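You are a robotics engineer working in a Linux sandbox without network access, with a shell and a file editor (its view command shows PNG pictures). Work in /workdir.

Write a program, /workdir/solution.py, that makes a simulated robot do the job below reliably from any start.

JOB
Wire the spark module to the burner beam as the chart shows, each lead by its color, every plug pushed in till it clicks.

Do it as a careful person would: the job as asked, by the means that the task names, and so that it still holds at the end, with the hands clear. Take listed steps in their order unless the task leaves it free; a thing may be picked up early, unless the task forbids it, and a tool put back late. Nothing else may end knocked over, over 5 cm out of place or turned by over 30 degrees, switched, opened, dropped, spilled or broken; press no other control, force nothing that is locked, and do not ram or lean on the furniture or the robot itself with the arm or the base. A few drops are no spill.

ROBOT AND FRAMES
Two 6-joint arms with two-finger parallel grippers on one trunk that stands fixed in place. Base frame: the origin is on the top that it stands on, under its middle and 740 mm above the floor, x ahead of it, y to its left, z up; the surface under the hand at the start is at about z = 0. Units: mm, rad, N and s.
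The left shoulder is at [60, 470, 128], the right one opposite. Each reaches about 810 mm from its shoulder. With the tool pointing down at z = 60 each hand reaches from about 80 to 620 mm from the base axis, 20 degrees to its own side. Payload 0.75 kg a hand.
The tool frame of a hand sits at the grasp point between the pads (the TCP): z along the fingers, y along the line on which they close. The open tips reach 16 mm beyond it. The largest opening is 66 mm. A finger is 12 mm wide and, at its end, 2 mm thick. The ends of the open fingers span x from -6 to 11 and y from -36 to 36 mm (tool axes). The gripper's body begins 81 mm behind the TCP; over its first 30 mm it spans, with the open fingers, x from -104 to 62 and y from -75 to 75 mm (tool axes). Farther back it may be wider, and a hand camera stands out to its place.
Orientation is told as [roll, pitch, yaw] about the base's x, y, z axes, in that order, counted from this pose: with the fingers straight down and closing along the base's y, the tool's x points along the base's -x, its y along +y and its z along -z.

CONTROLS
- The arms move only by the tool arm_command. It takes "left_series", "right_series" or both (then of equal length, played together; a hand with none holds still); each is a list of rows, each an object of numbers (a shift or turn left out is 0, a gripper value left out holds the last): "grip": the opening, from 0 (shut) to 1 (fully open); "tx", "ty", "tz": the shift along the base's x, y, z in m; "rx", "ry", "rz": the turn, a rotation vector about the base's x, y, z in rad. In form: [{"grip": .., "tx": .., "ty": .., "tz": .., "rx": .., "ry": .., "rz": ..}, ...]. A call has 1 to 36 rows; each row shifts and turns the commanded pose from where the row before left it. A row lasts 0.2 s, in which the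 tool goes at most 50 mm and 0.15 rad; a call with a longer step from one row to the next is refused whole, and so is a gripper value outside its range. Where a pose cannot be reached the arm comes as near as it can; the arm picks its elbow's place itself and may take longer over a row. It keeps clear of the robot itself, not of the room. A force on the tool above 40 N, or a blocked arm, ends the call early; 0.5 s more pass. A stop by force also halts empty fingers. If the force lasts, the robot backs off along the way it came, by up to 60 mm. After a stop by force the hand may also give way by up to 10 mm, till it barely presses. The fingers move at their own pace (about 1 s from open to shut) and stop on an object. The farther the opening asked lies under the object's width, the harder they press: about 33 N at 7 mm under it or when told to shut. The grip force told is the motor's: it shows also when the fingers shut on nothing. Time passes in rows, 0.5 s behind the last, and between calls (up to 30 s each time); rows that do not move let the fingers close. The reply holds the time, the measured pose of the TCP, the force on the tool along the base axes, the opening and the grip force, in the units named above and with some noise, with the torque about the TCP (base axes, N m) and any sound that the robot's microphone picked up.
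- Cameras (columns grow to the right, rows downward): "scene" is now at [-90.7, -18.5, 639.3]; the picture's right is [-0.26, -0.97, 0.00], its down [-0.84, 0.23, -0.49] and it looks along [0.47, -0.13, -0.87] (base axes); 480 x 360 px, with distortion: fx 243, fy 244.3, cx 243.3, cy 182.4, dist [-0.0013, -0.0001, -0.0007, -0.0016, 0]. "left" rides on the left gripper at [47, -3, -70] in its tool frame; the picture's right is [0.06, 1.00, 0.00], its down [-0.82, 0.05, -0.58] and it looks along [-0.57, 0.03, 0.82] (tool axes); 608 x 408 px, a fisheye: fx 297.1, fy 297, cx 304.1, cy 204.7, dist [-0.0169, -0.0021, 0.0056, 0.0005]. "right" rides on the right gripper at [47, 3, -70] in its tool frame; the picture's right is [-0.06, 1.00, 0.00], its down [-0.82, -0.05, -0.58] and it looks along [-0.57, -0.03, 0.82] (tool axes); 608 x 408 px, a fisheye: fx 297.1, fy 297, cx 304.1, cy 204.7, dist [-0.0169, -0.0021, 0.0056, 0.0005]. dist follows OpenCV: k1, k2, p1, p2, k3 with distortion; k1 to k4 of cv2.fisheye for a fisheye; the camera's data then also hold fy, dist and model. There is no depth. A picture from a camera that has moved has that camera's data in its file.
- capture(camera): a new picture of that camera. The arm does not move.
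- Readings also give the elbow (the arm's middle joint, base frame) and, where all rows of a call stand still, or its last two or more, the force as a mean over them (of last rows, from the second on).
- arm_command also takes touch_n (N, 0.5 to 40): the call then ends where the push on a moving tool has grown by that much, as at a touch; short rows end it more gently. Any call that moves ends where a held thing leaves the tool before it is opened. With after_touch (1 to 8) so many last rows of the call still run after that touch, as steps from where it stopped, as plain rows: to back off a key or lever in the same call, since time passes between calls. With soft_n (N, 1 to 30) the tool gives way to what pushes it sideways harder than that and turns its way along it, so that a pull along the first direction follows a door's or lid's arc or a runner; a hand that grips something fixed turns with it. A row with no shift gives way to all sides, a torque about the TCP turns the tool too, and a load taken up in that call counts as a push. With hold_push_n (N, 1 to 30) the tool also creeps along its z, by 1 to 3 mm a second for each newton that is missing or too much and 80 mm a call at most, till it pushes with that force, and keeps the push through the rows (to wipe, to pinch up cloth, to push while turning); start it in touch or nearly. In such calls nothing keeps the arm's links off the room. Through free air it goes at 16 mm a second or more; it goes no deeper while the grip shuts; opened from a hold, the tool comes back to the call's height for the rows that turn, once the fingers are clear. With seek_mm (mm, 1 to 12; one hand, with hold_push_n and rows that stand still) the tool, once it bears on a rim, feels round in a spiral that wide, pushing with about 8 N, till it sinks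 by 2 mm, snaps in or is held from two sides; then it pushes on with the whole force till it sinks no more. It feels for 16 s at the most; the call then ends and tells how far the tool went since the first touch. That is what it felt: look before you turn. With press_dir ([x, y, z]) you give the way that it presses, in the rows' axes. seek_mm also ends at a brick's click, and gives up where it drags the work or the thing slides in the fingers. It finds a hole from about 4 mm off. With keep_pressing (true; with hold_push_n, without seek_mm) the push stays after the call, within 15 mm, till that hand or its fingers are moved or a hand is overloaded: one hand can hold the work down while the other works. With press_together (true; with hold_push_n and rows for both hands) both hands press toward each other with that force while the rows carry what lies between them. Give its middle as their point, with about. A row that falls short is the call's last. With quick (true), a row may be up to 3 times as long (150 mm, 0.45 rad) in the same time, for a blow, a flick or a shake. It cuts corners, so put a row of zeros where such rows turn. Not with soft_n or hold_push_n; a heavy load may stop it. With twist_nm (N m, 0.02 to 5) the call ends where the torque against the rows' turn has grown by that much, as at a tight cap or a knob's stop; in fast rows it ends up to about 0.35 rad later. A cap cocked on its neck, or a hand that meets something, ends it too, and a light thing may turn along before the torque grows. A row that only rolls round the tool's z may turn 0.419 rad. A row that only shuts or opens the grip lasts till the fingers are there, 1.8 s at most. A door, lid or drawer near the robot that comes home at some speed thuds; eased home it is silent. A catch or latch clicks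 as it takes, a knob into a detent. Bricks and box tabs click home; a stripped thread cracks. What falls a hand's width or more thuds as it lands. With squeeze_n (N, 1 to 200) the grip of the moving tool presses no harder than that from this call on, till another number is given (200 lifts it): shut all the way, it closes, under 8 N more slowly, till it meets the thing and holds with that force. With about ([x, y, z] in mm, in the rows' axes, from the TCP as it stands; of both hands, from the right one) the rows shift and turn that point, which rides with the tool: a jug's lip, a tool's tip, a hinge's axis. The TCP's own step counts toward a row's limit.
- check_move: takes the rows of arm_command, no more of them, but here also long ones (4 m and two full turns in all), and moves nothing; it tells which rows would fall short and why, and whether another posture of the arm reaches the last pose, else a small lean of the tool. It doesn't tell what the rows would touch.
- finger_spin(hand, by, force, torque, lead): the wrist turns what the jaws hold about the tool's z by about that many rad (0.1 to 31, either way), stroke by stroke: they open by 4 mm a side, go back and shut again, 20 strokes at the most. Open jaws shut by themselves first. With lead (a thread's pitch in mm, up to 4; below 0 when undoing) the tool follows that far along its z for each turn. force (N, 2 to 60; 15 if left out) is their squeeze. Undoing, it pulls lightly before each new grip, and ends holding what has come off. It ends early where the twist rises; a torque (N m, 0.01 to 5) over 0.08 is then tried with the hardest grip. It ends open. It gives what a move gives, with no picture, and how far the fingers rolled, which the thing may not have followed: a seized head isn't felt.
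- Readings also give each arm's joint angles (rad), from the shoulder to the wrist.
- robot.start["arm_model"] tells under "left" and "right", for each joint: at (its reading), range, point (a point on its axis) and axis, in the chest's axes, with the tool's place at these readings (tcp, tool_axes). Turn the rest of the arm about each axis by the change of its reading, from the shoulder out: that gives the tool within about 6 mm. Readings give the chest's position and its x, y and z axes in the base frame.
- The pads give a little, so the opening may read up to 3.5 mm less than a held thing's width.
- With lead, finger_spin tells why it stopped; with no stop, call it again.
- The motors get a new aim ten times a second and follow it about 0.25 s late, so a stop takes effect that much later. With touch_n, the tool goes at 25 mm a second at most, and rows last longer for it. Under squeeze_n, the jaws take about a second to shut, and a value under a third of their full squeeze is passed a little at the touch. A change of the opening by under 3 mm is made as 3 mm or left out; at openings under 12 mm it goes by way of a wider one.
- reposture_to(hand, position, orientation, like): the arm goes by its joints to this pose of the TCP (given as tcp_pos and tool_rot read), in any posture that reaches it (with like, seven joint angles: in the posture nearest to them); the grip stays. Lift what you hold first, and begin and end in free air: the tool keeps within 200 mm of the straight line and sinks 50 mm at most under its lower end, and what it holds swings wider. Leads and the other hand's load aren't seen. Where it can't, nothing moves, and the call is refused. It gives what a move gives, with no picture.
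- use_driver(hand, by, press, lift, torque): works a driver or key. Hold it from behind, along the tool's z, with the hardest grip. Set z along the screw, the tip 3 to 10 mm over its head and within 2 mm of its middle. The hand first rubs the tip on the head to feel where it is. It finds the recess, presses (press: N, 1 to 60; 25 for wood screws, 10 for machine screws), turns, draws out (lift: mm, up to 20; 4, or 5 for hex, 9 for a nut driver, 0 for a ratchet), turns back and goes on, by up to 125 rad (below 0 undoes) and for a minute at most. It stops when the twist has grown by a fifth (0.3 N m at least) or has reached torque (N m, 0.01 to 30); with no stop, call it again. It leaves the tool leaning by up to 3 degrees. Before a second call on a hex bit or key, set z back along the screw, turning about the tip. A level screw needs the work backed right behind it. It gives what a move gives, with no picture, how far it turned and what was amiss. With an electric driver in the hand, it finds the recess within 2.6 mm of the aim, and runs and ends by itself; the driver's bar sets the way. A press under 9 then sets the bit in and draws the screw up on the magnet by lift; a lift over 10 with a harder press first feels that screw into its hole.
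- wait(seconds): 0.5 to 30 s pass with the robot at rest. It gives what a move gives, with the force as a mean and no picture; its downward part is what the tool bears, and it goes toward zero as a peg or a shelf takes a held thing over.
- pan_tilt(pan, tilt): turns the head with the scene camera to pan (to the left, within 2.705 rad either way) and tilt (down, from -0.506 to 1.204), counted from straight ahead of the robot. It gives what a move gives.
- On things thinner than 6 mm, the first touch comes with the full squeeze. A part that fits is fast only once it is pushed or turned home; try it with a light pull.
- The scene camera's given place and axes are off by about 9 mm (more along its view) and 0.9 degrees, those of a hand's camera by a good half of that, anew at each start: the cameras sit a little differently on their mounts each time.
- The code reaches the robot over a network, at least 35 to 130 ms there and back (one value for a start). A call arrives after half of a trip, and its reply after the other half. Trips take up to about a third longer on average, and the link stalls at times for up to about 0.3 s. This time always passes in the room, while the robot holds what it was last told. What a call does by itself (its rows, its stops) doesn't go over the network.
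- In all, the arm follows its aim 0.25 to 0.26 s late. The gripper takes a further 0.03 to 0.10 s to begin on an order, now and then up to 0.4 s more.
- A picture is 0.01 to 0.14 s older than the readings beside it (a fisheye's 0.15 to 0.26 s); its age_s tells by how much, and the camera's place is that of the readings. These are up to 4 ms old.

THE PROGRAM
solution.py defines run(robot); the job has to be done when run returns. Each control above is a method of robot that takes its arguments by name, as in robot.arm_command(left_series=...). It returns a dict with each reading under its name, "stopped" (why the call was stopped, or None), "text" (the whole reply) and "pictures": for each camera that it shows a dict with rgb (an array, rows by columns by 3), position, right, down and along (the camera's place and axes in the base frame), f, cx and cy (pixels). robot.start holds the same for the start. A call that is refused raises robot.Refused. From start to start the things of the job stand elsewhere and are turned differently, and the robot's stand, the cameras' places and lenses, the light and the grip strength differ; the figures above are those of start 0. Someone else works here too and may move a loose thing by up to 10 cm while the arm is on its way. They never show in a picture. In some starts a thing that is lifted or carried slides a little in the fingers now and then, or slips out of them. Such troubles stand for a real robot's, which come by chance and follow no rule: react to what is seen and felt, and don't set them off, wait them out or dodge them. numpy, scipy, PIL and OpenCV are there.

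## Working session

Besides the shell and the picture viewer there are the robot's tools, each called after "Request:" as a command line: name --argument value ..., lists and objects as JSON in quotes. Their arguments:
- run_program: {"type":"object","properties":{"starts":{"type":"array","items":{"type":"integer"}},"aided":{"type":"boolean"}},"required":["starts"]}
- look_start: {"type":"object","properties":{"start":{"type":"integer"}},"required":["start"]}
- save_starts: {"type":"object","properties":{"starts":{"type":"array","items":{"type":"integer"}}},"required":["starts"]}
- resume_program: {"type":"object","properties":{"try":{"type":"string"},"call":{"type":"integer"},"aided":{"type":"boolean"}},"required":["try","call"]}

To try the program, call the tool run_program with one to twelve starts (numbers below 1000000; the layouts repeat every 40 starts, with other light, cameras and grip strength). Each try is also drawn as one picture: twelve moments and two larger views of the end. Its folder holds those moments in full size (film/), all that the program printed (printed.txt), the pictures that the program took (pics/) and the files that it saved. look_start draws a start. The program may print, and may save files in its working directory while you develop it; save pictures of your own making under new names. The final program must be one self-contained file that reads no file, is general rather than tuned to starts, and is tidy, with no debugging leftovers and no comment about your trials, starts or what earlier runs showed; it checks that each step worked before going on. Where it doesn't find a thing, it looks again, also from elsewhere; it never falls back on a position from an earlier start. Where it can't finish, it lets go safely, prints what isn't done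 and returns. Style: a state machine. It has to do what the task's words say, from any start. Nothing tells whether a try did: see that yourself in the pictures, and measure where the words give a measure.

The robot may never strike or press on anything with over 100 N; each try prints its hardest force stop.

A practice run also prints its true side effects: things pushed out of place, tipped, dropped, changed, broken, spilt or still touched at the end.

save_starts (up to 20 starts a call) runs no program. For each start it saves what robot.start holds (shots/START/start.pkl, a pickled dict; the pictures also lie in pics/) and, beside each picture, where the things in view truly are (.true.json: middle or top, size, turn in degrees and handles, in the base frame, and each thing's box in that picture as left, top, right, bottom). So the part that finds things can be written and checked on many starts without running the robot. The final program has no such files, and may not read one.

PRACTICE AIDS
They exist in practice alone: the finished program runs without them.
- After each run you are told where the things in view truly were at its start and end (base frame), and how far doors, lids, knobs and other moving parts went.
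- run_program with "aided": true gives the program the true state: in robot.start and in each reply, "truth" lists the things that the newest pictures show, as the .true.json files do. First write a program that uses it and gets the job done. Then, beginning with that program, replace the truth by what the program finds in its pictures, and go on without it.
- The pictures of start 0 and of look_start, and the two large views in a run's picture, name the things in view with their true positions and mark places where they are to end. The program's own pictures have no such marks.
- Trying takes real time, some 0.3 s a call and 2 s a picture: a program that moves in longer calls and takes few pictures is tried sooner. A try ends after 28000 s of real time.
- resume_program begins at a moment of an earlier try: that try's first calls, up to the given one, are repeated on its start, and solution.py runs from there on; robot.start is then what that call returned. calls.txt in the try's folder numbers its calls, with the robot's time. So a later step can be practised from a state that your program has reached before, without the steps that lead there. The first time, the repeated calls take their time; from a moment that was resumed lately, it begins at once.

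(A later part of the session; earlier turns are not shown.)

```bash
cd /workdir; ls; ls dev src; wc -l src/*.py solution.py
```

```text
dev
pics
runs
shots
solution.py
src
start0
v
dev:
a1.py
a2.py
a3.py
a4.py
a5.py
a6.py
arm.py
arm2.py
ba.pkl
ba.py
ba2.pkl
ba2.py
ba3.py
base.py
brief.sh
build.sh
cam.py
debug.py
e1.py
e2.py
e3.py
e4.py
e5.py
e6.py
e7.py
e8.py
ed.py
fing.py
glyph.py
kin.py
lib.py
loc.pkl
mont.py
obs.pkl
ortho.pkl
replay.py
see.py
show.py
t1.py
t2.py
t3.py
t4.py
t5.py
t5b.py
t6.py
t7.py
t8.py
t9.py

src:
p0_head.py
p1_geometry.py
p2_marks.py
p3_leads.py
p4_arm.py
p5_job.py
    55 src/p0_head.py
   209 src/p1_geometry.py
   291 src/p2_marks.py
   282 src/p3_leads.py
   185 src/p4_arm.py
   536 src/p5_job.py
  1646 solution.py
  3204 total
```

```bash
cd /workdir; cat src/p0_head.py src/p1_geometry.py src/p2_marks.py
```

```text
"""Wires the spark module to the burner beam as the chart shows.

The hand cameras find the sockets by their printed labels, which also tells where each hand truly is.
Each plug is picked up, lined up with its socket by sight and pushed till it clicks; a plug that the
arm on its socket's side cannot reach is first laid in the middle of the table by the other arm.
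"""
from collections import Counter, namedtuple
from enum import Enum
from functools import cached_property, lru_cache

import cv2
import numpy as np
from numpy.linalg import inv
from numpy.polynomial.polynomial import polyval
from scipy import ndimage
from scipy.optimize import linear_sum_assignment
from scipy.spatial.transform import Rotation

AHEAD, LEFT, UP = np.eye(3)
FINGERS_DOWN = np.diag([-1.0, 1.0, -1.0])
SIDES = {'left': 1, 'right': -1}
FULL_OPENING = 66.0

# The work frame lies on the table under socket C: x into the sockets, y to the left, z up (mm).
SOCKET_HEIGHT = 32.0
MODULE_DEPTH, MODULE_HALF_WIDTH, MODULE_HEIGHT = 32.0, 88.0, 64.0
BEAM_HALF_WIDTH, BEAM_HEIGHT = 300.0, 72.0
RING_RADIUS, HOLE_RADIUS = 11.8, 2.2
BUTTON = np.array([14.0, 0.0, 73.0])
MODULE_SOCKETS = {'A': 68.0, 'B': 34.0, 'C': 0.0, 'D': -34.0, 'GND': -68.0}
BEAM_SOCKETS = {'1': 245.0, '2': 165.0, 'GND': -120.0, '3': -185.0, '4': -255.0}

# Width and pen strokes of each printed character, for a height of 100.
GLYPHS = {
    'A': (98, '8,104 45,0 52,0 90,104|24,66 74,66'),
    'B': (89, '10,0 10,100|9,7 56,6 74,20 71,36 56,48 9,49|57,47 76,61 81,79 58,95 9,93'),
    'C': (95, '84,21 72,12 51,3 24,15 12,35 12,66 25,85 51,97 72,88 85,77'),
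    'D': (89, '10,0 10,100|10,8 42,6 67,17 79,37 78,63 67,83 42,94 10,91'),
    'G': (98, '85,21 72,11 51,3 24,15 12,35 12,66 25,85 55,96 89,80 89,56 60,56'),
    'N': (86, '9,104 9,0 14,0 72,100 77,100 77,-4'),
    '1': (68, '8,21 36,7 35,92|0,94 68,93'),
    '2': (70, '11,22 21,12 43,8 59,23 53,44 21,71 7,90 70,92'),
    '3': (72, '10,21 22,9 48,9 60,24 52,42 31,48 54,54 62,74 48,92 22,91 9,76'),
    '4': (78, '56,104 57,0 52,0 5,70 78,71'),
}

# A plug's frame lies in the middle of its barrel, x toward the pin.
BARREL_RADIUS, BARREL_HALF, BOOT_END, PIN_LENGTH = 6.5, 12.75, -24.0, 13.5
PIN_TIP = np.array([BARREL_HALF + PIN_LENGTH, 0, 0])
CABLE_RADIUS, PIN_RADIUS = 2.0, 2.0
HUES = {'red': 2, 'yellow': 44, 'green': 135, 'blue': 220}
COLOURS = (*HUES, 'white')
RING_COLOURS = ('white', 'yellow')
LEAD_REACH = 340.0
CHART_MIDDLE = np.array([220.0, 0.0, 170.0])


# ---------------------------------------------------------------- geometry

def unit(v):
    return v / (np.linalg.norm(v, axis=-1, keepdims=True) + 1e-12)


def turn(vector):
    return cv2.Rodrigues(np.asarray(vector, float))[0]


def turn_vector(matrix):
    return Rotation.from_matrix(matrix).as_rotvec()


def wrap(angle):
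    return (angle + np.pi) % (2 * np.pi) - np.pi


def heading(yaw, rise=0.0):
    return np.array([np.cos(yaw) * np.cos(rise), np.sin(yaw) * np.cos(rise), np.sin(rise)])


def frame(position=(0, 0, 0), axes=np.eye(3)):
    pose = np.eye(4)
    pose[:3, :3], pose[:3, 3] = axes, position
    return pose


def carry(pose, points):
    return np.asarray(points, float) @ pose[:3, :3].T + pose[:3, 3]


def shifted(pose, shift):
    return frame(pose[:3, 3] + shift, pose[:3, :3])


def distance(one, other):
    return np.linalg.norm(one[:3, 3] - other[:3, 3])


def difference(start, end):
    """The shift and the rotation vector that lead from one pose to another."""
    return end[:3, 3] - start[:3, 3], turn_vector(end[:3, :3] @ start[:3, :3].T)


def hand_axes(yaw=0.0, pitch=0.0, roll=0.0):
    """Tool axes with the fingers leaning by pitch toward the heading yaw, rolled about that heading."""
    return turn([0, 0, yaw]) @ turn([roll, 0, 0]) @ turn([0, -pitch, 0]) @ FINGERS_DOWN


def estimate(mean, cover, residuals, guess=None, rounds=4):
    """Robust iterated Kalman update; residuals(x) gives errors in standard deviations."""
    state = (mean if guess is None else guess).copy()
    steps = np.sqrt(np.diag(cover)) * 1e-3 + 1e-8
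    information = inv(cover)
    for count in range(rounds):
        errors = residuals(state)
        slopes = np.array([(residuals(state + step) - errors) / size
                           for step, size in zip(np.diag(steps), steps)]).T
        weights = np.ones(len(errors))
        for _ in range(4 if count else 1):
            weighted = slopes.T * weights
            spread = inv(information + weighted @ slopes)
            change = spread @ (information @ (mean - state) - weighted @ errors)
            weights = 1 / (1 + ((errors + slopes @ change) / 2.5) ** 2)
        state += change
    return state, (spread + spread.T) / 2


class Chain:
    """Kinematics of one arm's six moving joints, in the base frame."""

    def __init__(self, start, side):
        model = start['arm_model'][side]
        chest = frame(start['chest position'], np.array(start['chest axes']).T)
        limits = np.array(model['range'])
        self.moving = limits[:, 1] > limits[:, 0]
        self.limits = limits[self.moving]
        self.rest = np.array(model['at'])[self.moving]
        self.points = carry(chest, model['point'])[self.moving]
        self.axes = unit(np.array(model['axis']) @ chest[:3, :3].T)[self.moving]
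        axes = Rotation.from_matrix(np.array(model['tool_axes']).T).as_matrix()
        self.tool = chest @ frame(model['tcp'], axes)

    def links(self, angles):
        poses = [np.eye(4)]
        for axis, point, angle in zip(self.axes, self.points, angles - self.rest):
            axes = turn(axis * angle)
            poses.append(poses[-1] @ frame(point - axes @ point, axes))
        return np.array(poses[1:])

    def pose(self, angles):
        return self.links(angles)[-1] @ self.tool

    def stretch(self, pose):
        """How far the wrist is from the shoulder in that pose, as a share of the arm's length."""
        shoulder, elbow, wrist = self.points[[1, 2, 4]]
        length = np.linalg.norm(elbow - shoulder) + np.linalg.norm(wrist - elbow)
        return np.linalg.norm(carry(pose @ inv(self.tool), wrist) - shoulder) / length

    def jacobian(self, angles):
        links = self.links(angles)
        pose = links[-1] @ self.tool
        axes = np.einsum('nij,nj->ni', links[:, :3, :3], self.axes)
        points = np.einsum('nij,nj->ni', links[:, :3, :3], self.points) + links[:, :3, 3]
        return pose, np.vstack([np.cross(axes, pose[:3, 3] - points).T, axes.T])

    def solve(self, goal, angles):
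        """Joint angles for a pose, found from the given ones, and the miss that remains."""
        scale = np.array([1, 1, 1, 200, 200, 200])
        for _ in range(25):
            pose, jacobian = self.jacobian(angles)
            error = np.concatenate(difference(pose, goal)) * scale
            if np.abs(error).max() < 0.005:
                break
            jacobian *= scale[:, None]
            step = np.linalg.solve(jacobian.T @ jacobian + 4 * np.eye(6), jacobian.T @ error)
            angles = np.clip(angles + step / max(1, np.abs(step).max() / 0.4), *self.limits.T)
        return angles, np.abs(error).max()


# ---------------------------------------------------------------- pictures

def sample(image, pixels):
    """Bilinear values of a one-channel image at pixel places of any shape."""
    return ndimage.map_coordinates(image, [pixels[..., 1], pixels[..., 0]], order=1, mode='nearest')


def hits(mask, pixels):
    return sample(mask.view(np.uint8), np.round(pixels)) > 0


def peak_offset(before, middle, after):
    return np.clip(0.5 * (before - after) / np.minimum(before - 2 * middle + after, -1e-9), -1, 1)


def find_edges(field, pixels, normals, reach):
    """Where the field falls most steeply along each normal, and by how much it falls there."""
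    along = np.arange(-reach - 1.5, reach + 1.51, 0.5)
    values = sample(field, pixels[:, None] + along[:, None] * normals[:, None])
    falls = values[:, :-4] - values[:, 4:]
    best = 1 + falls[:, 1:-1].argmax(1)
    rows = np.arange(len(falls))
    offset = along[best + 2] + 0.5 * peak_offset(*(falls[rows, best + k] for k in (-1, 0, 1)))
    return pixels + offset[:, None] * normals, falls[rows, best]


class View:
    """A picture, its lens, and the camera's pose in the frame that is being worked in."""

    def __init__(self, picture):
        self.rgb = np.asarray(picture['rgb'], np.float32)
        self.grey = self.rgb.mean(2)
        self.focal = np.array([picture['f'], picture.get('fy', picture['f'])])
        self.centre = np.array([picture['cx'], picture['cy']])
        self.fisheye = picture.get('model') == 'fisheye'
        self.bend = np.r_[1, picture['dist']] if self.fisheye else None
        axes = np.array([picture[name] for name in ('right', 'down', 'along')]).T
        self.pose = frame(picture['position'], Rotation.from_matrix(axes).as_matrix())
        self.open = np.ones(self.grey.shape, np.float32)
        self.mount, self.opening, self.marks, self.seated = np.eye(4), FULL_OPENING, {}, []

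    @property
    def eye(self):
        return self.pose[:3, 3]

    @cached_property
    def colours(self):
        return Colours(self)

    def project(self, points, pose=None):
        pose = self.pose if pose is None else pose
        local = (np.asarray(points, float) - pose[:3, 3]) @ pose[:3, :3]
        if not self.fisheye:
            return local[..., :2] / np.maximum(local[..., 2:], 1e-6) * self.focal + self.centre
        angle = np.arctan2(np.linalg.norm(local[..., :2], axis=-1), local[..., 2])
        radius = angle * polyval(angle ** 2, self.bend)
        return unit(local[..., :2]) * radius[..., None] * self.focal + self.centre

    def rays(self, pixels):
        flat = (np.asarray(pixels, float) - self.centre) / self.focal
        radius = np.linalg.norm(flat, axis=-1, keepdims=True)
        angle = np.arctan(radius)
        if self.fisheye:
            angle = radius
            for _ in range(4):
                angle = radius / polyval(angle ** 2, self.bend)
        return np.concatenate([unit(flat) * np.sin(angle), np.cos(angle)], -1) @ self.pose[:3, :3].T

    def on_level(self, pixels, height):
        rays = self.rays(pixels)
        return self.eye + rays * (height - self.eye[2]) / np.minimum(rays[..., 2:], -1e-3)

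    def grain(self, point):
        """The size of a pixel at that point, in mm."""
        return np.linalg.norm(point - self.eye, axis=-1) / self.focal[0]

    def sees(self, pixels):
        size = np.array(self.grey.shape[::-1])
        inside = ((pixels > 1) & (pixels < size - 2)).all(-1)
        return inside & (sample(self.open, pixels) > 0.99)

    def upright(self, middle, half_width, half_height, step):
        """Pixel places of an upright patch that faces the robot, as the robot would see it."""
        across, down = (np.arange(-round(half / step), round(half / step) + 1) * step
                        for half in (half_width, half_height))
        return self.project(middle - across[None, :, None] * LEFT - down[:, None, None] * UP)


# ---------------------------------------------------------------- sockets and their labels

Socket = namedtuple('Socket', 'part label place')
Mark = namedtuple('Mark', 'socket place drawing size sign')
Drawing = namedtuple('Drawing', 'text outer inner', defaults=('', 0.0, 0.0))


@lru_cache(None)
def lettering(text):
    """The text as a picture, ink 1 on 0, 100 pixels high."""
    parts = []
    for character in text:
        width, strokes = GLYPHS[character]
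        canvas = np.zeros((100, width + 1), np.uint8)
        lines = [np.array([point.split(',') for point in stroke.split()], np.int32)
                 for stroke in strokes.split('|')]
        cv2.polylines(canvas, lines, False, 1, 18)
        parts += [canvas, np.zeros((100, 13), np.uint8)]
    return np.hstack(parts[:-1]).astype(np.float32)


def render(drawing, half_size, step, blur):
    """A text of height outer, or a ring from radius inner to outer, as a camera would show it."""
    across, down = (np.arange(-3 * round(half / step), 3 * round(half / step) + 1) * step / 3
                    for half in half_size)
    grid = np.stack(np.meshgrid(across, down), -1)
    if drawing.text:
        ink = np.pad(lettering(drawing.text), 1)
        image = sample(ink, grid * 100 / drawing.outer + (np.array(ink.shape[::-1]) - 1) / 2)
    else:
        radius = np.linalg.norm(grid, axis=-1)
        image = ((radius >= drawing.inner) & (radius <= drawing.outer)).astype(np.float32)
    return ndimage.gaussian_filter(image, 3 * np.asarray(blur)[::-1] / step)[::3, ::3]


def correlate(image, known, template):
    """Normalised correlation over the known pixels; nil where too little of the template is known."""
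    def slide(big, small):
        return cv2.matchTemplate(big.astype(np.float32), small.astype(np.float32), cv2.TM_CCORR)

    image, ones = (image - image.mean()) * known, np.ones_like(template)
    count = np.maximum(slide(known, ones), 1)
    image_sum, template_sum = slide(image, ones), slide(known, template)
    image_power = slide(image ** 2, ones) - image_sum ** 2 / count
    template_power = slide(known, template ** 2) - template_sum ** 2 / count
    score = slide(image, template) - image_sum * template_sum / count
    score /= np.sqrt(np.maximum(image_power, 9 * count) * np.maximum(template_power, 1e-3))
    return score * (template_power > 0.5 * template.var() * template.size)


def match(view, mark, reach):
    """The score and the pixel place of a mark, looked for within reach mm of where it should be."""
    grain = view.grain(mark.place)
    slant = np.abs(unit(mark.place - view.eye))
    if slant[0] < 0.4 or not view.sees(view.project(mark.place + reach * STAR)).any():
        return 0.0, None
    step = 0.7 * grain
    blur = 0.8 * grain / np.sqrt(1 - slant[1:] ** 2)
    template = render(mark.drawing, mark.size, step, blur)
    margin = int(reach / step) + 2
    pixels = view.upright(mark.place, *((np.array(template.shape[::-1]) // 2 + margin) * step), step)
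    scores = correlate(mark.sign * sample(view.grey, pixels), view.sees(pixels), template)
    row, column = np.unravel_index(scores.argmax(), scores.shape)
    if not (0 < row < 2 * margin and 0 < column < 2 * margin):
        return 0.0, None
    around = scores[row - 1:row + 2, column - 1:column + 2]
    if around.min() <= 0:
        return 0.0, None
    shift = (column - margin + peak_offset(*around[1])) * LEFT + (row - margin + peak_offset(*around[:, 1])) * UP
    return around[1, 1], view.project(mark.place - step * shift)


def socket_marks(socket):
    place = np.array(socket.place)
    on_module = socket.part == 'module'
    height = (15.7 if on_module else 22.4) * (0.555 if len(socket.label) > 1 else 1)
    width = lettering(socket.label).shape[1] * height / 100
    text = Drawing(socket.label, height), (width / 2 + 2.5, height / 2 + 2.5)
    hole = Drawing(outer=HOLE_RADIUS), (4.5, 4.5), -1
    if on_module:
        return [Mark(socket, place + [0, 0.15, 21.0], *text, -1), Mark(socket, place, *hole)]
    return [Mark(socket, place + [0, 0.3, 27.5 if len(socket.label) > 1 else 28.2], *text, 1),
            Mark(socket, place + [0, 0, 0.5], Drawing(outer=RING_RADIUS, inner=HOLE_RADIUS), (14.5, 14.5), 1),
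            Mark(socket, place + [0, 0, 0.5], *hole)]


STAR = np.array([0 * UP, LEFT, -LEFT, UP, -UP])
SOCKETS = ([Socket('module', label, (0.0, y, SOCKET_HEIGHT)) for label, y in MODULE_SOCKETS.items()]
           + [Socket('beam', label, (MODULE_DEPTH, y, SOCKET_HEIGHT)) for label, y in BEAM_SOCKETS.items()])
MARKS = [mark for socket in SOCKETS for mark in socket_marks(socket)]


def find_button(view):
    """Where the scene camera sees the module's orange button, or None."""
    red, green, blue = np.moveaxis(view.rgb, 2, 0)
    orange = (red > 1.55 * green) & (red < 3.2 * green) & (green > 1.5 * blue) & (red > 110)
    count, _, stats, middles = cv2.connectedComponentsWithStats(orange.astype(np.uint8))
    best = (0.0, None)
    for area, middle in zip(stats[1:, cv2.CC_STAT_AREA], middles[1:]):
        place = view.on_level(middle, BUTTON[2])
        area = area * view.grain(place) ** 2
        if 120 < area < 900 and area > best[0] and 250 < place[0] < 750 and abs(place[1]) < 350:
            best = (area, place)
    return best[1]


# ---------------------------------------------------------------- where hand and camera truly are

def finger_edges(width):
    """Points on the fingers' outline and the outline's direction there, in the tool frame."""
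    corners = np.array([[14.5, 12.2, -15], [7.3, 1.6, 16.3], [7.3, 0, 16.3], [-2.7, 0, 16.4], [-10.6, 0, -30]])
    shares = np.linspace(0.1, 0.93, 10), [0.5], np.linspace(0.15, 0.85, 8), np.linspace(0.05, 0.8, 10)
    points, directions = [], []
    for sign in (-1, 1):
        own = (corners + LEFT * width / 2) * [1, sign, 1]
        for start, end, parts in zip(own, own[1:], shares):
            points += [start + part * (end - start) for part in parts]
            directions += [-sign * unit(end - start)] * len(parts)
    return np.array(points), np.array(directions)


def outward(view, points, directions, pose=None):
    """Pixel places of outline points, and the normals to the left of the outline's direction."""
    pixels = view.project(points, pose)
    along = unit(view.project(points + 0.1 * directions, pose) - pixels)
    return pixels, along[:, ::-1] * [1, -1]


def fit_mount(side, views, widths):
    """The camera's pose on the hand, from the fingers' edges, and the share of edges that fit."""
    sign = SIDES[side]
    axes = np.array([[0.06 * sign, -0.8167, -0.574], [0.9982, 0.049 * sign, 0.0343 * sign], [0, -0.575, 0.818]])
    nominal = frame([47, -3 * sign, -70], Rotation.from_matrix(axes).as_matrix())

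    def mount(state):
        return frame(nominal[:3, 3] + state[:3], turn(state[3:]) @ nominal[:3, :3])

    outlines = [finger_edges(width) for width in widths]
    darkness = [-cv2.GaussianBlur(view.grey, (0, 0), 0.7) for view in views]
    shifts = np.mgrid[-18:18.1:1.5, -10:10.1:1, -21:21.1:3].reshape(3, -1).T
    votes = 0
    for view, outline, dark in zip(views, outlines, darkness):
        normals = outward(view, *outline, nominal)[1]
        pixels = view.project(outline[0] - shifts[:, None], nominal)
        votes += np.clip(sample(dark, pixels - 2.5 * normals) - sample(dark, pixels + 2.5 * normals), -10, 40).sum(1)
    state = np.r_[shifts[votes.argmax()], 0, 0, 0]
    points = np.vstack([outline[0] for outline in outlines])
    for reach in (4, 3, 2, 2):
        found = []
        for view, outline, dark in zip(views, outlines, darkness):
            pixels, normals = outward(view, *outline, mount(state))
            found.append((*find_edges(dark, pixels, normals, reach), normals))
        edges, falls, normals = map(np.concatenate, zip(*found))
        weights = np.clip((falls - 10) / 25, 0, 1) / 0.4

        def errors(state):
            return ((views[0].project(points, mount(state)) - edges) * normals).sum(1) * weights

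        state = estimate(np.zeros(6), np.diag([5, 4, 6, 0.01, 0.01, 0.01]) ** 2, errors, state)[0]
    return mount(state), np.mean((np.abs(errors(state)) < 2.5) & (weights > 1))


def cover_up(view, outline):
    """Mark what lies within a closed outline of points as hidden in the view."""
    outline = np.asarray(outline, float)
    dense = np.concatenate(np.linspace(outline, np.roll(outline, -1, 0), 8, axis=1))
    cv2.fillPoly(view.open, [np.round(view.project(dense)).astype(np.int32)], 0)


def hide_fingers(view, gap):
    tool = view.pose @ inv(view.mount)
    shape = np.array([[-25, -1, -78], [-11, -0.8, -30], [-3.5, -0.8, 17], [8.3, -0.8, 17], [8.3, 2, 17],
                      [15.8, 12, -15], [18, 24, -36], [24, 40, -42], [26, 110, -50], [-25, 110, -78]])
    rows, columns = np.indices(view.open.shape)
    view.open[np.hypot(columns - view.centre[0], rows - view.centre[1]) > 0.495 * view.open.shape[1]] = 0
    for sign in (-1, 1):
        cover_up(view, carry(tool, (shape + LEFT * gap / 2) * [1, sign, 1]))


def in_finger(points, opening, margin):
    """Which points, given in the tool frame, lie within margin of a finger."""
    x, out, up = points[..., 0], np.abs(points[..., 1]) - opening / 2, 16.3 - points[..., 2]
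    return ((up > -margin) & (x > -2.7 - 0.17 * up - margin) & (x < 7.3 + 0.23 * up + margin)
            & (out > -0.3 * margin) & (out < 1.6 + 0.34 * up + margin))


class Locator:
    """Turns an arm's joint readings into the tool's true pose in the work frame.

    Its state holds the joints' offsets, the work frame's place and turn, a lasting
    error of the tool's pose, and a local one that fades as the arm moves on.
    """

    LOCAL = np.array([1.0, 1.0, 1.2, 0.004, 0.004, 0.004])

    def __init__(self, chain):
        self.chain = chain
        self.state = np.r_[np.zeros(6), 480.0, np.zeros(15)]
        self.cover = np.diag(np.r_[0.025, 0.012, 0.015, 0.06, 0.03, 0.04, 15, 15, 2, 0.08,
                                   2.5, 2.5, 2.5, 0.01, 0.018, 0.01, self.LOCAL]) ** 2
        self.mount = None

    def place_work(self, place):
        self.state[6:8] = place[:2]

    def parts(self, state=None):
        state = self.state if state is None else state
        error = state[10:16] + state[16:]
        return state[:6], frame(state[6:9], turn(UP * state[9])), frame(error[:3], turn(error[3:]))

    def tool(self, angles, state=None):
        offsets, work, local = self.parts(state)
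        return inv(work) @ self.chain.pose(angles + offsets) @ local

    def solve(self, goal, angles):
        offsets, work, local = self.parts()
        angles, miss = self.chain.solve(work @ goal @ inv(local), angles + offsets)
        return angles - offsets, miss

    def travel(self, length):
        keep = np.r_[np.ones(16), np.full(6, np.exp(-(length + 2) / 200))]
        self.state = self.state * keep
        self.cover = self.cover * np.outer(keep, keep) + np.diag((1 - keep ** 2) * np.r_[np.zeros(16), self.LOCAL] ** 2)

    def doubt(self, angles, state, cover, points):
        """How far, in mm, points may lie from where the camera expects them."""
        def seen(state):
            return carry(inv(self.tool(angles, state) @ self.mount), points)

        middle = seen(state)
        return np.sqrt(sum(((seen(state + 1e-2 * column) - middle) ** 2).sum(1)
                           for column in np.linalg.cholesky(cover).T)) * 1e2

    def adjust(self, view, angles, found, guess):
        places = np.array([MARKS[index].place for index in found])
        pixels = np.array(list(found.values()))
        noise = np.hypot(0.3, 0.12 / view.grain(places))[:, None]

        def errors(state):
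            return ((view.project(places, self.tool(angles, state) @ self.mount) - pixels) / noise).ravel()

        state, cover = estimate(self.state, self.cover, errors, guess)
        view.pose = self.tool(angles, state) @ self.mount
        fits = np.abs(errors(state)).reshape(-1, 2).max(1) < 4
        return state, cover, [index for index, fit in zip(found, fits) if fit]

    def grow(self, view, angles, wanted, found):
        """From the marks found so far, find more of the wanted ones, the surest first."""
        state, cover, waiting = self.state, self.cover, [index for index in wanted if index not in found]
        doubts = None
        while waiting:
            if doubts is None:
                if found:
                    state, cover, _ = self.adjust(view, angles, found, state)
                doubts = self.doubt(angles, state, cover, [mark.place for mark in MARKS])
            index = min(waiting, key=lambda index: doubts[index] + 5 * (not MARKS[index].drawing.text))
            waiting.remove(index)
            score, pixel = match(view, MARKS[index], min(2 + 3 * doubts[index], 16))
            if score > 0.75:
                found[index], doubts = pixel, None
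        return found

    def register(self, view, angles, filled):
        """Correct the state and the view's pose by the sockets in view; returns those that were used."""
        expected = view.pose
        wanted = [index for index, mark in enumerate(MARKS)
                  if (mark.drawing.text or mark.socket not in filled) and view.grain(mark.place) < 1.4]
        doubts = self.doubt(angles, self.state, self.cover, [mark.place for mark in MARKS])
        lost = doubts.min() > 8
        seeds = [{}]
        if lost:
            matches = [(*match(view, MARKS[index], 45), index) for index in wanted if MARKS[index].drawing.text]
            seeds = [{index: pixel} for score, pixel, index in sorted(matches, key=lambda hit: -hit[0])[:4]
                     if score > 0.6]
        found = {}
        for seed in seeds:
            view.pose = expected
            found = max(found, self.grow(view, angles, wanted, seed), key=len)
        if found:
            state = self.adjust(view, angles, found, self.state)[0]
            matches = {index: match(view, MARKS[index], 2.5) for index in wanted}
            found = {index: pixel for index, (score, pixel) in matches.items() if score > 0.8}
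        if found:
            state, cover, used = self.adjust(view, angles, found, state)
            if len(used) >= max(5 if lost else 1, 0.6 * len(found)):
                self.state, self.cover = state, cover
                return {index: found[index] for index in used}
        view.pose = expected
        return {}
```

```bash
cd /workdir; cat src/p3_leads.py
```

```text
# ---------------------------------------------------------------- leads and plugs

def lying(place, yaw):
    return frame([place[0], place[1], BARREL_RADIUS], turn(UP * yaw))


def yaw_of(pose):
    return np.arctan2(pose[1, 0], pose[0, 0])


def front_of_beam(points, margin=0.0):
    """Which points lie on the robot's side of the module and the beam."""
    x, y = points[..., 0], np.abs(points[..., 1])
    limit = np.where(y < MODULE_HALF_WIDTH + margin, 0, np.where(y < BEAM_HALF_WIDTH + 25, MODULE_DEPTH, 150))
    return x < limit - margin


class Colours:
    """For each lead's colour, how strongly each pixel of a view shows it."""

    def __init__(self, view):
        hue, saturation, value = np.moveaxis(cv2.cvtColor(cv2.GaussianBlur(view.rgb, (0, 0), 0.6),
                                                          cv2.COLOR_RGB2HSV), 2, 0)
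        chroma, pale = saturation * value, (1 - saturation) * value
        self.ground = view.on_level(np.stack(np.indices(hue.shape)[::-1], -1), 0.0)
        self.table = ((view.open > 0) & front_of_beam(self.ground)
                      & (np.abs(self.ground[..., :2] - [-200, 0]) < [350, 650]).all(-1))
        bare = self.table & (saturation < 0.25) & (value > 50)
        level = np.median(pale[bare]) if bare.sum() > 500 else 110.0
        small = np.where(bare, pale, level)[::4, ::4].astype(np.uint8)
        around = cv2.resize(cv2.medianBlur(small, 25), hue.shape[::-1]).astype(np.float32)
        self.field = {'white': pale / (0.6 * around + 1)}
        self.mask = {'white': (pale > 1.22 * around) & (saturation < 0.25)}
        for colour, middle in HUES.items():
            off = np.abs((hue - middle + 180) % 360 - 180)
            self.field[colour] = chroma / level * np.clip((1.6 - off / (14 if middle < 90 else 30)) / 0.6, 0, 1)
            half = 0.4 * cv2.dilate(self.field[colour], np.ones((5, 5)))
            self.mask[colour] = (self.field[colour] > np.maximum(half, 0.25)) & (saturation > 0.33)
        self.rings = np.zeros(hue.shape, np.uint8)
        circle = (RING_RADIUS + 2) * np.array([np.cos(angle) * LEFT + np.sin(angle) * UP for angle in np.arange(0, 6.2, 0.3)])
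        for socket in SOCKETS:
            if socket.part == 'beam' and (socket.place - view.eye) @ view.pose[:3, 2] > 20:
                cv2.fillPoly(self.rings, [np.int32(np.round(view.project(socket.place + circle)))], 1)
        for colour in RING_COLOURS:
            self.mask[colour] &= self.rings == 0
        self.any = np.any(list(self.mask.values()), 0) & self.table

    def foreign(self, colour):
        return np.any([mask for other, mask in self.mask.items() if other != colour], 0) & ~self.mask[colour]

    def vague(self, colour):
        """Where a socket's ring could be mistaken for a plug of this colour."""
        return self.rings * (colour in RING_COLOURS) > 0


def plug_outline(pose, eye, sided=None):
    """Points on a plug's silhouette, the outline's direction there, and points inside behind them."""
    local = carry(inv(pose), eye)
    near = unit(local * [0, 1, 1])
    side = np.cross(AHEAD, near)
    sided = local[0] if sided is None else sided
    graze = np.arccos(min(BARREL_RADIUS / (local @ near), 1))
    rows = []
    for end, shares in ((1, np.linspace(-0.75, 0.75, 11)), (-1, np.array([-0.88, -0.75, -0.62, 0.62, 0.75, 0.88]))):
        angles = np.pi - shares * (np.pi - graze) if end * sided > BARREL_HALF else shares * graze
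        rows += [(end * BARREL_HALF, BARREL_RADIUS, angle, 0) for angle in angles]
    for angle in (-graze, graze):
        rows += [(along, BARREL_RADIUS, angle, 1) for along in np.linspace(-11.5, 11.5, 8)]
    for angle in (-np.pi / 2, np.pi / 2):
        rows += [(along, radius, angle, 1) for along, radius in ((-21, 3.1), (-28, 2), (-32, 2), (-36, 2))]
    along, radius, angle, lengthwise = np.array(rows).T[:, :, None]
    spoke = np.cos(angle) * near + np.sin(angle) * side
    directions = np.where(lengthwise, AHEAD, np.cross(AHEAD, spoke))
    cores = np.where(lengthwise, along, 0.5 * along) * AHEAD
    return carry(pose, along * AHEAD + radius * spoke), directions @ pose[:3, :3].T, carry(pose, cores)


FRONT, BARREL, TAIL = slice(0, 11), slice(0, 33), slice(33, 41)


def plug_contour(view, pose):
    """The silhouette's pixel places, its outward normals, and which points no finger hides."""
    points, directions, cores = plug_outline(pose, view.eye)
    pixels, normals = outward(view, points, directions)
    normals *= np.sign(((pixels - view.project(cores)) * normals).sum(1))[:, None]
    in_tool = carry(view.mount @ inv(view.pose), points)
    if np.linalg.norm(in_tool[0]) > 40:
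        return pixels, normals, view.sees(pixels)
    sight = np.linspace(in_tool, 0.5 * (in_tool + view.mount[:3, 3]), 25)
    return pixels, normals, ~in_finger(sight, view.opening, 0.8).any(0)


def best_shift(view, colour, poses, reach):
    """Of the poses, each shifted by up to reach along and across, the one whose outline fits best."""
    field, vague = view.colours.field[colour], view.colours.vague(colour)
    shifts = np.mgrid[-reach[0]:reach[0] + 0.1:1.5, -reach[1]:reach[1] + 0.1:1.5, 0:1].reshape(3, -1).T
    options = []
    for pose in poses:
        pixels, normals, _ = plug_contour(view, pose)
        pixels = pixels + (view.project(carry(pose, shifts)) - view.project(pose[:3, 3]))[:, None]
        gap = max(1.5, 1.3 / view.grain(pose[:3, 3])) * normals
        falls = np.clip(sample(field, pixels - gap) - sample(field, pixels + gap), -0.2, 0.7)
        scores = np.where(hits(vague, pixels), 0.15, falls).mean(1)
        options.append((scores.max(), pose @ frame(shifts[scores.argmax()])))
    return max(options, key=lambda option: option[0])[1]


def fit_plug(view, colour, expected, start, spread):
    """Fit a plug's pose to the edges of its colour; spread holds the doubts about the expected pose.

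    Returns the pose and, for each outline point, whether it is in view and whether an edge bears it out.
    """
    def posed(state):
        return expected @ frame(state[:3], turn(UP * state[3]) @ turn(LEFT * state[4]))

    step = inv(expected) @ start
    inset = -0.12 if colour == 'white' else -0.35
    state = np.r_[step[:3, 3], yaw_of(step), -step[2, 0], 0]
    grain = view.grain(start[:3, 3])
    foreign, vague = view.colours.foreign(colour), view.colours.vague(colour)
    for reach in (2.0, 1.2, 0.8):
        sided = carry(inv(posed(state)), view.eye)[0]
        pixels, normals, shown = plug_contour(view, posed(state))
        edges, falls = find_edges(view.colours.field[colour], pixels, normals, max(1.5, round(reach / grain)))
        shown &= ~(hits(foreign, pixels - max(1.5, 0.8 / grain) * normals) | hits(vague, pixels) | hits(vague, edges))
        weights = shown * np.clip(falls / 0.15 - 0.3, 0, 1) / 0.3
        weights[TAIL] *= min(0.3 * grain, 1)

        def misses(state):
            outline = view.project(plug_outline(posed(state), view.eye, sided)[0])
            return ((outline - edges) * normals).sum(1) + inset + state[5]

        state = estimate(np.zeros(6), np.diag([*spread, 0.08]) ** 2, lambda s: misses(s) * weights, state, 3)[0]
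    return posed(state), shown, shown & (np.abs(misses(state)) < max(0.9, 0.6 / grain)) & (falls > 0.07)


def agreement(view, colour, fit, least):
    """How well a fit's outline and inside agree with the picture, if at least so many points should show."""
    pose, shown, borne = fit
    middle = view.project(pose[:3, 3])
    inside = middle + (plug_contour(view, pose)[0][BARREL] - middle) * np.array([0.3, 0.7])[:, None, None]
    clear = ~hits(view.colours.foreign(colour) | view.colours.vague(colour), inside)
    filling = hits(view.colours.mask[colour], inside)[clear].sum() / max(clear.sum(), 0.5 * clear.size)
    return borne[BARREL].sum() / max(shown[BARREL].sum(), least) * min(filling / 0.9, 1)


def find_plugs(view, colour):
    """The plugs of one colour that lie on the table in this view, as (quality, pose), the best first."""
    colours = view.colours
    mask = cv2.morphologyEx((colours.mask[colour] & colours.table).astype(np.uint8), cv2.MORPH_CLOSE, np.ones((2, 2)))
    crossed = cv2.dilate(colours.foreign(colour).astype(np.uint8), np.ones((3, 3)))
    mask |= cv2.morphologyEx(mask, cv2.MORPH_CLOSE, np.ones((9, 9))) & crossed
    grain = view.grain(colours.ground)
    thickness = cv2.distanceTransform(mask, cv2.DIST_L2, 5) * grain * (grain < 1.9)
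    for plug in view.seated:
        thickness[plug_patch(view, plug, 1.5)] = 0
    plugs = []
    for _ in range(10):
        pixel = np.unravel_index(thickness.argmax(), thickness.shape)
        if thickness[pixel] < 3.6:
            break
        place = view.on_level(pixel[::-1], BARREL_RADIUS)
        start = best_shift(view, colour, [lying(place, yaw) for yaw in np.radians(np.arange(0, 360, 10))], (12, 3))
        pose, _, borne = fit = fit_plug(view, colour, start, start, (4, 4, 2.5, 0.2, 0.08))
        quality = agreement(view, colour, fit, 26)
        thickness[np.linalg.norm(colours.ground - colours.ground[pixel], axis=-1) < 7] = 0
        if quality > 0.4 and borne[FRONT].mean() > 0.15:
            plugs.append((quality + 0.2 * borne[TAIL].mean(), pose))
            cv2.fillConvexPoly(thickness, cv2.convexHull(np.int32(plug_contour(view, pose)[0][BARREL])), 0)
    return merged(plugs, 11)


def merged(plugs, apart):
    """Of the (quality, pose) pairs that are not so far apart, only the best; the best first."""
    kept = []
    for quality, pose in sorted(plugs, key=lambda pair: -pair[0]):
        if all(distance(pose, other) > apart for _, other in kept):
            kept.append((quality, pose))
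    return kept


def refit_plug(view, colour, expected, spread, reach, rises=(0,)):
    """Find a plug again close to where it is expected; None if the picture does not bear it out."""
    fit = fit_plug(view, colour, expected, expected, spread)
    quality = agreement(view, colour, fit, 9)
    if quality < 0.85:
        for rise in rises:
            start = best_shift(view, colour, [expected @ frame(axes=turn(LEFT * rise))], reach)
            other = fit_plug(view, colour, expected, start, spread)
            if agreement(view, colour, other, 9) > quality + 0.05:
                fit, quality = other, agreement(view, colour, other, 9)
    return fit[0] if quality > 0.5 else None


def plug_patch(view, pose, margin):
    """The pixels that a plug covers with its pin and the start of its cable, widened by margin mm."""
    def rim(along, radius):
        angles = np.linspace(0, 2 * np.pi, 16)
        return np.c_[np.full(16, along), (radius + margin) * np.cos(angles), (radius + margin) * np.sin(angles)]

    patch = np.zeros(view.grey.shape, np.uint8)
    for rims in ([rim(BARREL_HALF + margin, BARREL_RADIUS), rim(-BARREL_HALF - margin, BARREL_RADIUS),
                  rim(BOOT_END - 15, CABLE_RADIUS)], [rim(BARREL_HALF, PIN_RADIUS), rim(PIN_TIP[0], PIN_RADIUS)]):
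        hull = cv2.convexHull(np.int32(np.round(view.project(carry(pose, np.vstack(rims))))))
        cv2.fillConvexPoly(patch, hull, 1)
    return patch > 0


def share_of(view, mask, pose, lengthwise, sideways, heights):
    """The share of a box in the pose's frame, given by its ranges, whose picture lies in the mask."""
    points = np.stack(np.meshgrid(np.linspace(*lengthwise, 13), np.linspace(*sideways, 13), heights), -1)
    return hits(mask, view.project(carry(pose, points))).mean()


def trace_cable(view, colour, plug):
    """Frames along a plug's cable, 5 mm apart, each with x toward the plug."""
    place, yaw = carry(plug, BOOT_END * AHEAD), yaw_of(plug)
    bends, course, gaps = np.linspace(-0.4, 0.4, 17), [], 0
    while len(course) < 26 and gaps < 4:
        place[2] = max(place[2] - 0.5, CABLE_RADIUS)
        probes = place - np.array([heading(yaw + bend) for bend in bends])[:, None] * np.arange(3, 16, 3)[:, None]
        pixels = view.project(probes)
        strength = np.minimum(sample(view.colours.field[colour], pixels), 2).mean(1)
        yaw += bends[(ndimage.gaussian_filter1d(strength, 1.5, mode='nearest') - 0.1 * np.abs(bends)).argmax()]
        place = place - 5 * heading(yaw)
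        pixel = view.project(place[None])
        on_cable = view.sees(pixel)[0] and hits(view.colours.mask[colour], pixel)[0]
        gaps = 0 if on_cable else gaps + 1
        course.append(frame(place, turn(UP * yaw)) if on_cable else None)
    return course


# ---------------------------------------------------------------- the chart

def label_scores(box, labels):
    """How well each label fits the white lettering of a chart box, given as 64 x 36 pixels."""
    def score(label, height):
        template = render(Drawing(label, height), (27 if len(label) > 1 else 14, 14), 1.0, (1.0, 1.0))
        return cv2.matchTemplate(box[2:-2, 3:-3], template, cv2.TM_CCOEFF_NORMED).max()

    return [max(score(label, share * (17 if len(label) > 1 else 22)) for share in (0.9, 1, 1.1)) for label in labels]


def read_chart(view):
    """The two sockets for each colour as the chart shows them, or None if this view does not tell."""
    pixels = view.upright(CHART_MIDDLE, 240, 190, 1.0)
    value = sample(view.rgb.max(2), pixels)
    dark = ndimage.binary_closing(value < 0.45 * np.percentile(value, 90), np.ones((1, 7)))
    gaps = ndimage.label(~dark)[0]
    dark |= np.bincount(gaps.ravel())[gaps] < 1000
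    patches, count = ndimage.label(ndimage.binary_opening(dark, np.ones((15, 21))))
    boxes = []
    for index in range(1, count + 1):
        points = np.argwhere(patches == index)[:, ::-1]
        corners = np.float32([points[(points @ way).argmax()] for way in ((-1, -1), (1, -1), (1, 1), (-1, 1))])
        width, height = np.ptp(points, axis=0)
        if 800 < len(points) < 4000 and 1.3 < width / height < 3 and cv2.contourArea(corners) > 0.8 * len(points):
            boxes.append(corners)
    if len(boxes) < 2 * len(COLOURS):
        return None
    boxes = sorted(boxes[-2 * len(COLOURS):], key=lambda corners: corners[:, 0].mean())
    columns = [sorted(half, key=lambda corners: corners[:, 1].mean()) for half in (boxes[:5], boxes[5:])]
    square, ends = np.float32([[0, 0], [63, 0], [63, 35], [0, 35]]), []
    for part, column in zip(('module', 'beam'), columns):
        sockets = [socket for socket in SOCKETS if socket.part == part]
        scores = np.array([label_scores(cv2.warpPerspective(value, cv2.getPerspectiveTransform(box, square), (64, 36)),
                                        [socket.label for socket in sockets]) for box in column])
        rows, picks = linear_sum_assignment(-scores)
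        if scores[rows, picks].min() < 0.55:
            return None
        ends.append([sockets[pick] for pick in picks])
    strengths = []
    for left, right in zip(*columns):
        line = np.linspace(left[1:3].mean(0), right[[0, 3]].mean(0), 40)[4:-4, None] + [[0, k] for k in range(-4, 5)]
        strengths.append([np.median(sample(sample(view.colours.field[colour], pixels), line).max(1))
                          for colour in HUES] + [0.2])
    picks = np.argmax(strengths, 1)
    if len(set(picks)) < len(COLOURS):
        return None
    return {COLOURS[pick]: pair for pick, pair in zip(picks, zip(*ends))}
```

```bash
cd /workdir; cat src/p4_arm.py
```

```text
# ---------------------------------------------------------------- one arm

class Trouble(Exception):
    """A step has not worked."""


class Arm:
    """Moves one hand to true poses in the work frame, making up for the joints' friction and sag."""

    STIFFNESS = np.array([170, 250, 350, 100, 160, 30]) * 1e3
    FRICTION = np.array([2.5, 17, 8, 3, 4, 3]) * 1e-3
    SCATTER = np.array([1, 2, 2, 3, 3, 3]) * 1e-3
    HULL = np.array([[x, y, -81] for x in (-104, -20, 62) for y in (-75, 0, 75)]
                    + [[x, y, -110] for x in (-104, 62) for y in (-75, 75)]
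                    + [[65, y, -60] for y in (-20, 20)]
                    + [[x, y, z] for x, z in ((-12, -30), (18, -30), (-6, 0), (11, 0), (2, 16)) for y in (-18, 18)])

    def __init__(self, robot, side):
        self.robot, self.side, self.sign = robot, side, SIDES[side]
        self.chain = Chain(robot.start, side)
        self.locator = Locator(self.chain)
        self.read(robot.start)
        self.aim = self.chain.pose(self.angles)
        self.lag = np.c_[np.zeros(6), self.FRICTION]
        self.lag_cover = np.array([np.diag([0.01, 0.001 + 0.15 * friction]) ** 2 for friction in self.FRICTION])
        self.way = np.zeros(6)

    @property
    def pose(self):
        return self.locator.tool(self.angles)

    def station(self, x, out, z, pitch=0.0):
        """A hand pose that is given from the robot's base, out mm to this arm's own side."""
        return inv(self.locator.parts()[1]) @ frame([x, out * self.sign, z], hand_axes(pitch=pitch))

    def read(self, reply):
        def reading(name):
            return np.array(reply[f'{self.side}_{name}'], float)

        pose = frame(reading('tcp_pos'), Rotation.from_euler('xyz', reading('tool_rot')).as_matrix() @ FINGERS_DOWN)
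        self.angles = self.chain.solve(pose, reading('joint angles')[self.chain.moving])[0]
        self.opening, self.squeeze = float(reading('grip_width')), float(reading('gripper_force'))
        self.force = reading('force')
        self.clicked = any(sound in str(reply.get('heard')) for sound in ('snap', 'click'))

    def strain(self, angles):
        """Nil for an easy posture; over 1 near full stretch, a straight wrist or a joint's limit."""
        room = np.minimum(angles - self.chain.limits[:, 0], self.chain.limits[:, 1] - angles).min()
        return max((1.05 - angles[2]) / 0.55, (0.7 - angles[4]) / 0.45, (0.35 - room) / 0.25, 0)

    def collides(self, pose, seated):
        x, y, z = carry(pose, self.HULL).T
        module = (x > -3) & (np.abs(y) < MODULE_HALF_WIDTH + 3) & (z < BUTTON[2] + 10)
        beam = (x > MODULE_DEPTH - 3) & (np.abs(y) < BEAM_HALF_WIDTH + 25) & (z < BEAM_HEIGHT + 10)
        plugs = [(x > socket.place[0] - 55) & (np.hypot(y - socket.place[1], z - SOCKET_HEIGHT) < 11)
                 for socket in seated]
        in_base = carry(self.locator.parts()[1] @ pose, np.vstack([self.HULL, [[0, 0, -200]]]))
        return ((module | beam | (x > 150) | (z < -4)).any() or np.any(plugs)
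                or np.linalg.norm(in_base[:, :2], axis=1).min() < 85
                or np.linalg.norm(in_base[:, :2] - self.chain.points[0, :2], axis=1).min() < 130)

    def effort(self, poses, seated=()):
        """The worst strain over the poses; infinite if one is out of reach or would collide."""
        worst = 0.0
        for pose in poses:
            in_base = self.locator.parts()[1] @ pose
            if self.chain.stretch(in_base) > 0.985 or self.collides(pose, seated):
                return np.inf
            swing = np.arctan2(*(in_base[:2, 3] - self.chain.points[0, :2])[::-1])
            twist = wrap(np.arctan2(-in_base[0, 1], in_base[1, 1]) - swing)
            sense = self.chain.axes[0, 2]
            angles, miss = self.locator.solve(pose, np.array([sense * swing, 0.7, 1.3, 0, 1.1, -sense * twist]))
            worst = max(worst, self.strain(angles))
            if miss > 0.5 or worst > 1:
                return np.inf
        return worst

    def route(self, goals, pace):
        """Joint angles along straight lines through the goals, with a rest at each."""
        path, angles, pose = [], self.angles, self.pose
        for goal in goals:
            shift, rotation = difference(pose, goal)
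            count = int(max(np.linalg.norm(shift) / pace, np.linalg.norm(rotation) / 0.12)) + 1
            for share in np.arange(1, count + 1) / count:
                between = frame(pose[:3, 3] + share * shift, turn(share * rotation) @ pose[:3, :3])
                angles, miss = self.locator.solve(between, angles)
                if miss > 3:
                    raise Trouble(f'the {self.side} arm cannot reach there')
                path.append(angles)
            path.append(angles)
            pose = goal
        return path

    def send(self, rows):
        before = self.angles
        for first in range(0, len(rows), 36):
            reply = self.robot.arm_command(**{f'{self.side}_series': rows[first:first + 36]})
            self.read(reply)
            if reply['stopped']:
                self.aim = self.chain.pose(self.angles)
                self.lag[:, 0] = 0
                self.lag_cover[:, 0, 0] += 0.005 ** 2
                raise Trouble(f"the {self.side} arm was stopped: {reply['stopped']}")
        self.locator.travel(400 * np.linalg.norm(self.angles - before))

    def move(self, *goals, pace=42.0, opening=None, push=None):
        """Go through the goals; with push, end by pressing along the work frame's x with that force."""
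        start, rows = self.angles, []
        path = self.route(goals, pace)
        loads = np.zeros(len(path))
        if push is not None:
            path += [path[-1]] * 2
            loads = np.r_[loads[1:], 0.5, 1, 1] * push
        lever = self.chain.jacobian(path[-1])[1][:3].T @ self.locator.parts()[1][:3, 0] / self.STIFFNESS
        for before, angles, load in zip([start] + path, path, loads):
            self.way = np.where(np.abs(angles - before) > 0.0005, np.sign(angles - before), self.way)
            command = angles + self.lag[:, 0] + self.way * self.lag[:, 1] + load * lever
            aim = self.chain.pose(command)
            shift, rotation = difference(self.aim, aim)
            count = int(max(np.linalg.norm(shift) / 49, np.linalg.norm(rotation) / 0.145)) + 1
            steps = np.r_[shift / 1000, rotation] / count
            rows += [dict(zip(('tx', 'ty', 'tz', 'rx', 'ry', 'rz'), steps.tolist())) for _ in range(count)]
            self.aim = aim
        if opening is not None:
            rows[0]['grip'] = opening / FULL_OPENING
        self.send(rows)
        if push is None:
            self.learn(command - self.angles, self.angles - start)

    def fly(self, goal, opening=None):
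        """Go to the goal by a way that stays above the plugs and off the beam."""
        def clear(pose, front, floor):
            x, y, z = pose[:3, 3]
            return frame([min(x, front), y, max(z, floor)], pose[:3, :3])

        stops = [self.pose]
        for stop in (clear(self.pose, np.inf, 55), clear(self.pose, -65, 80), clear(goal, -65, 80)):
            if min(distance(stop, stops[-1]), distance(stop, goal)) > 10:
                stops.append(stop)
        self.move(*stops[1:], goal, opening=opening)

    def learn(self, lags, travel):
        """Update each joint's steady lag and friction from how far it has stayed behind its command."""
        for joint, (lag, cover) in enumerate(zip(self.lag, self.lag_cover)):
            cover[0, 0] += (0.03 * np.linalg.norm(travel)) ** 2 + 0.0005 ** 2
            slope = np.array([1, self.way[joint]])
            surprise = lags[joint] - slope @ lag
            if abs(travel[joint]) > 0.002 or surprise * self.way[joint] > 0:
                gain = cover @ slope / (slope @ cover @ slope + self.SCATTER[joint] ** 2)
                lag += gain * np.clip(surprise, -0.03, 0.03)
                cover -= np.outer(gain, slope @ cover)

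    def grip(self, opening):
        self.send([{'grip': opening / FULL_OPENING}, {'tx': 0.0}, {'tx': 0.0}])

    def picture(self):
        return View(self.robot.capture(camera=self.side)['pictures'][self.side])

    def look(self, seated=(), held=None):
        """A picture with its pose corrected by the sockets in view, and with the fingers masked."""
        view = self.picture()
        view.mount, view.opening = self.locator.mount, self.opening
        view.pose = self.pose @ view.mount
        hide_fingers(view, self.opening + 3.2 * (held is not None))
        past_fingers = view.open.copy()
        for plug in [home(socket) for socket in seated] + ([] if held is None else [self.pose @ held]):
            view.open[plug_patch(view, plug, 0.8)] = 0
        view.marks = self.locator.register(view, self.angles, seated)
        view.open, view.seated = past_fingers, [home(socket) for socket in seated]
        return view


def home(socket):
    """The pose of a plug that is pushed all the way into a socket."""
    return frame(socket.place - BARREL_HALF * AHEAD)


def grasp_pose(pitch, along, depth, flipped=False):
    """The tool's pose in a plug's or cable's frame: pads at x = along, fingertips depth under the axis."""
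    height = 16.3 * np.cos(pitch) + 7.3 * np.sin(pitch) - depth
    ahead = (height - 2.3 * np.sin(pitch)) * np.tan(pitch) - 2.3 * np.cos(pitch)
    return (frame(along * AHEAD, turn(UP * np.pi * flipped))
            @ frame([-ahead, 0, height], hand_axes(pitch=pitch)))
```

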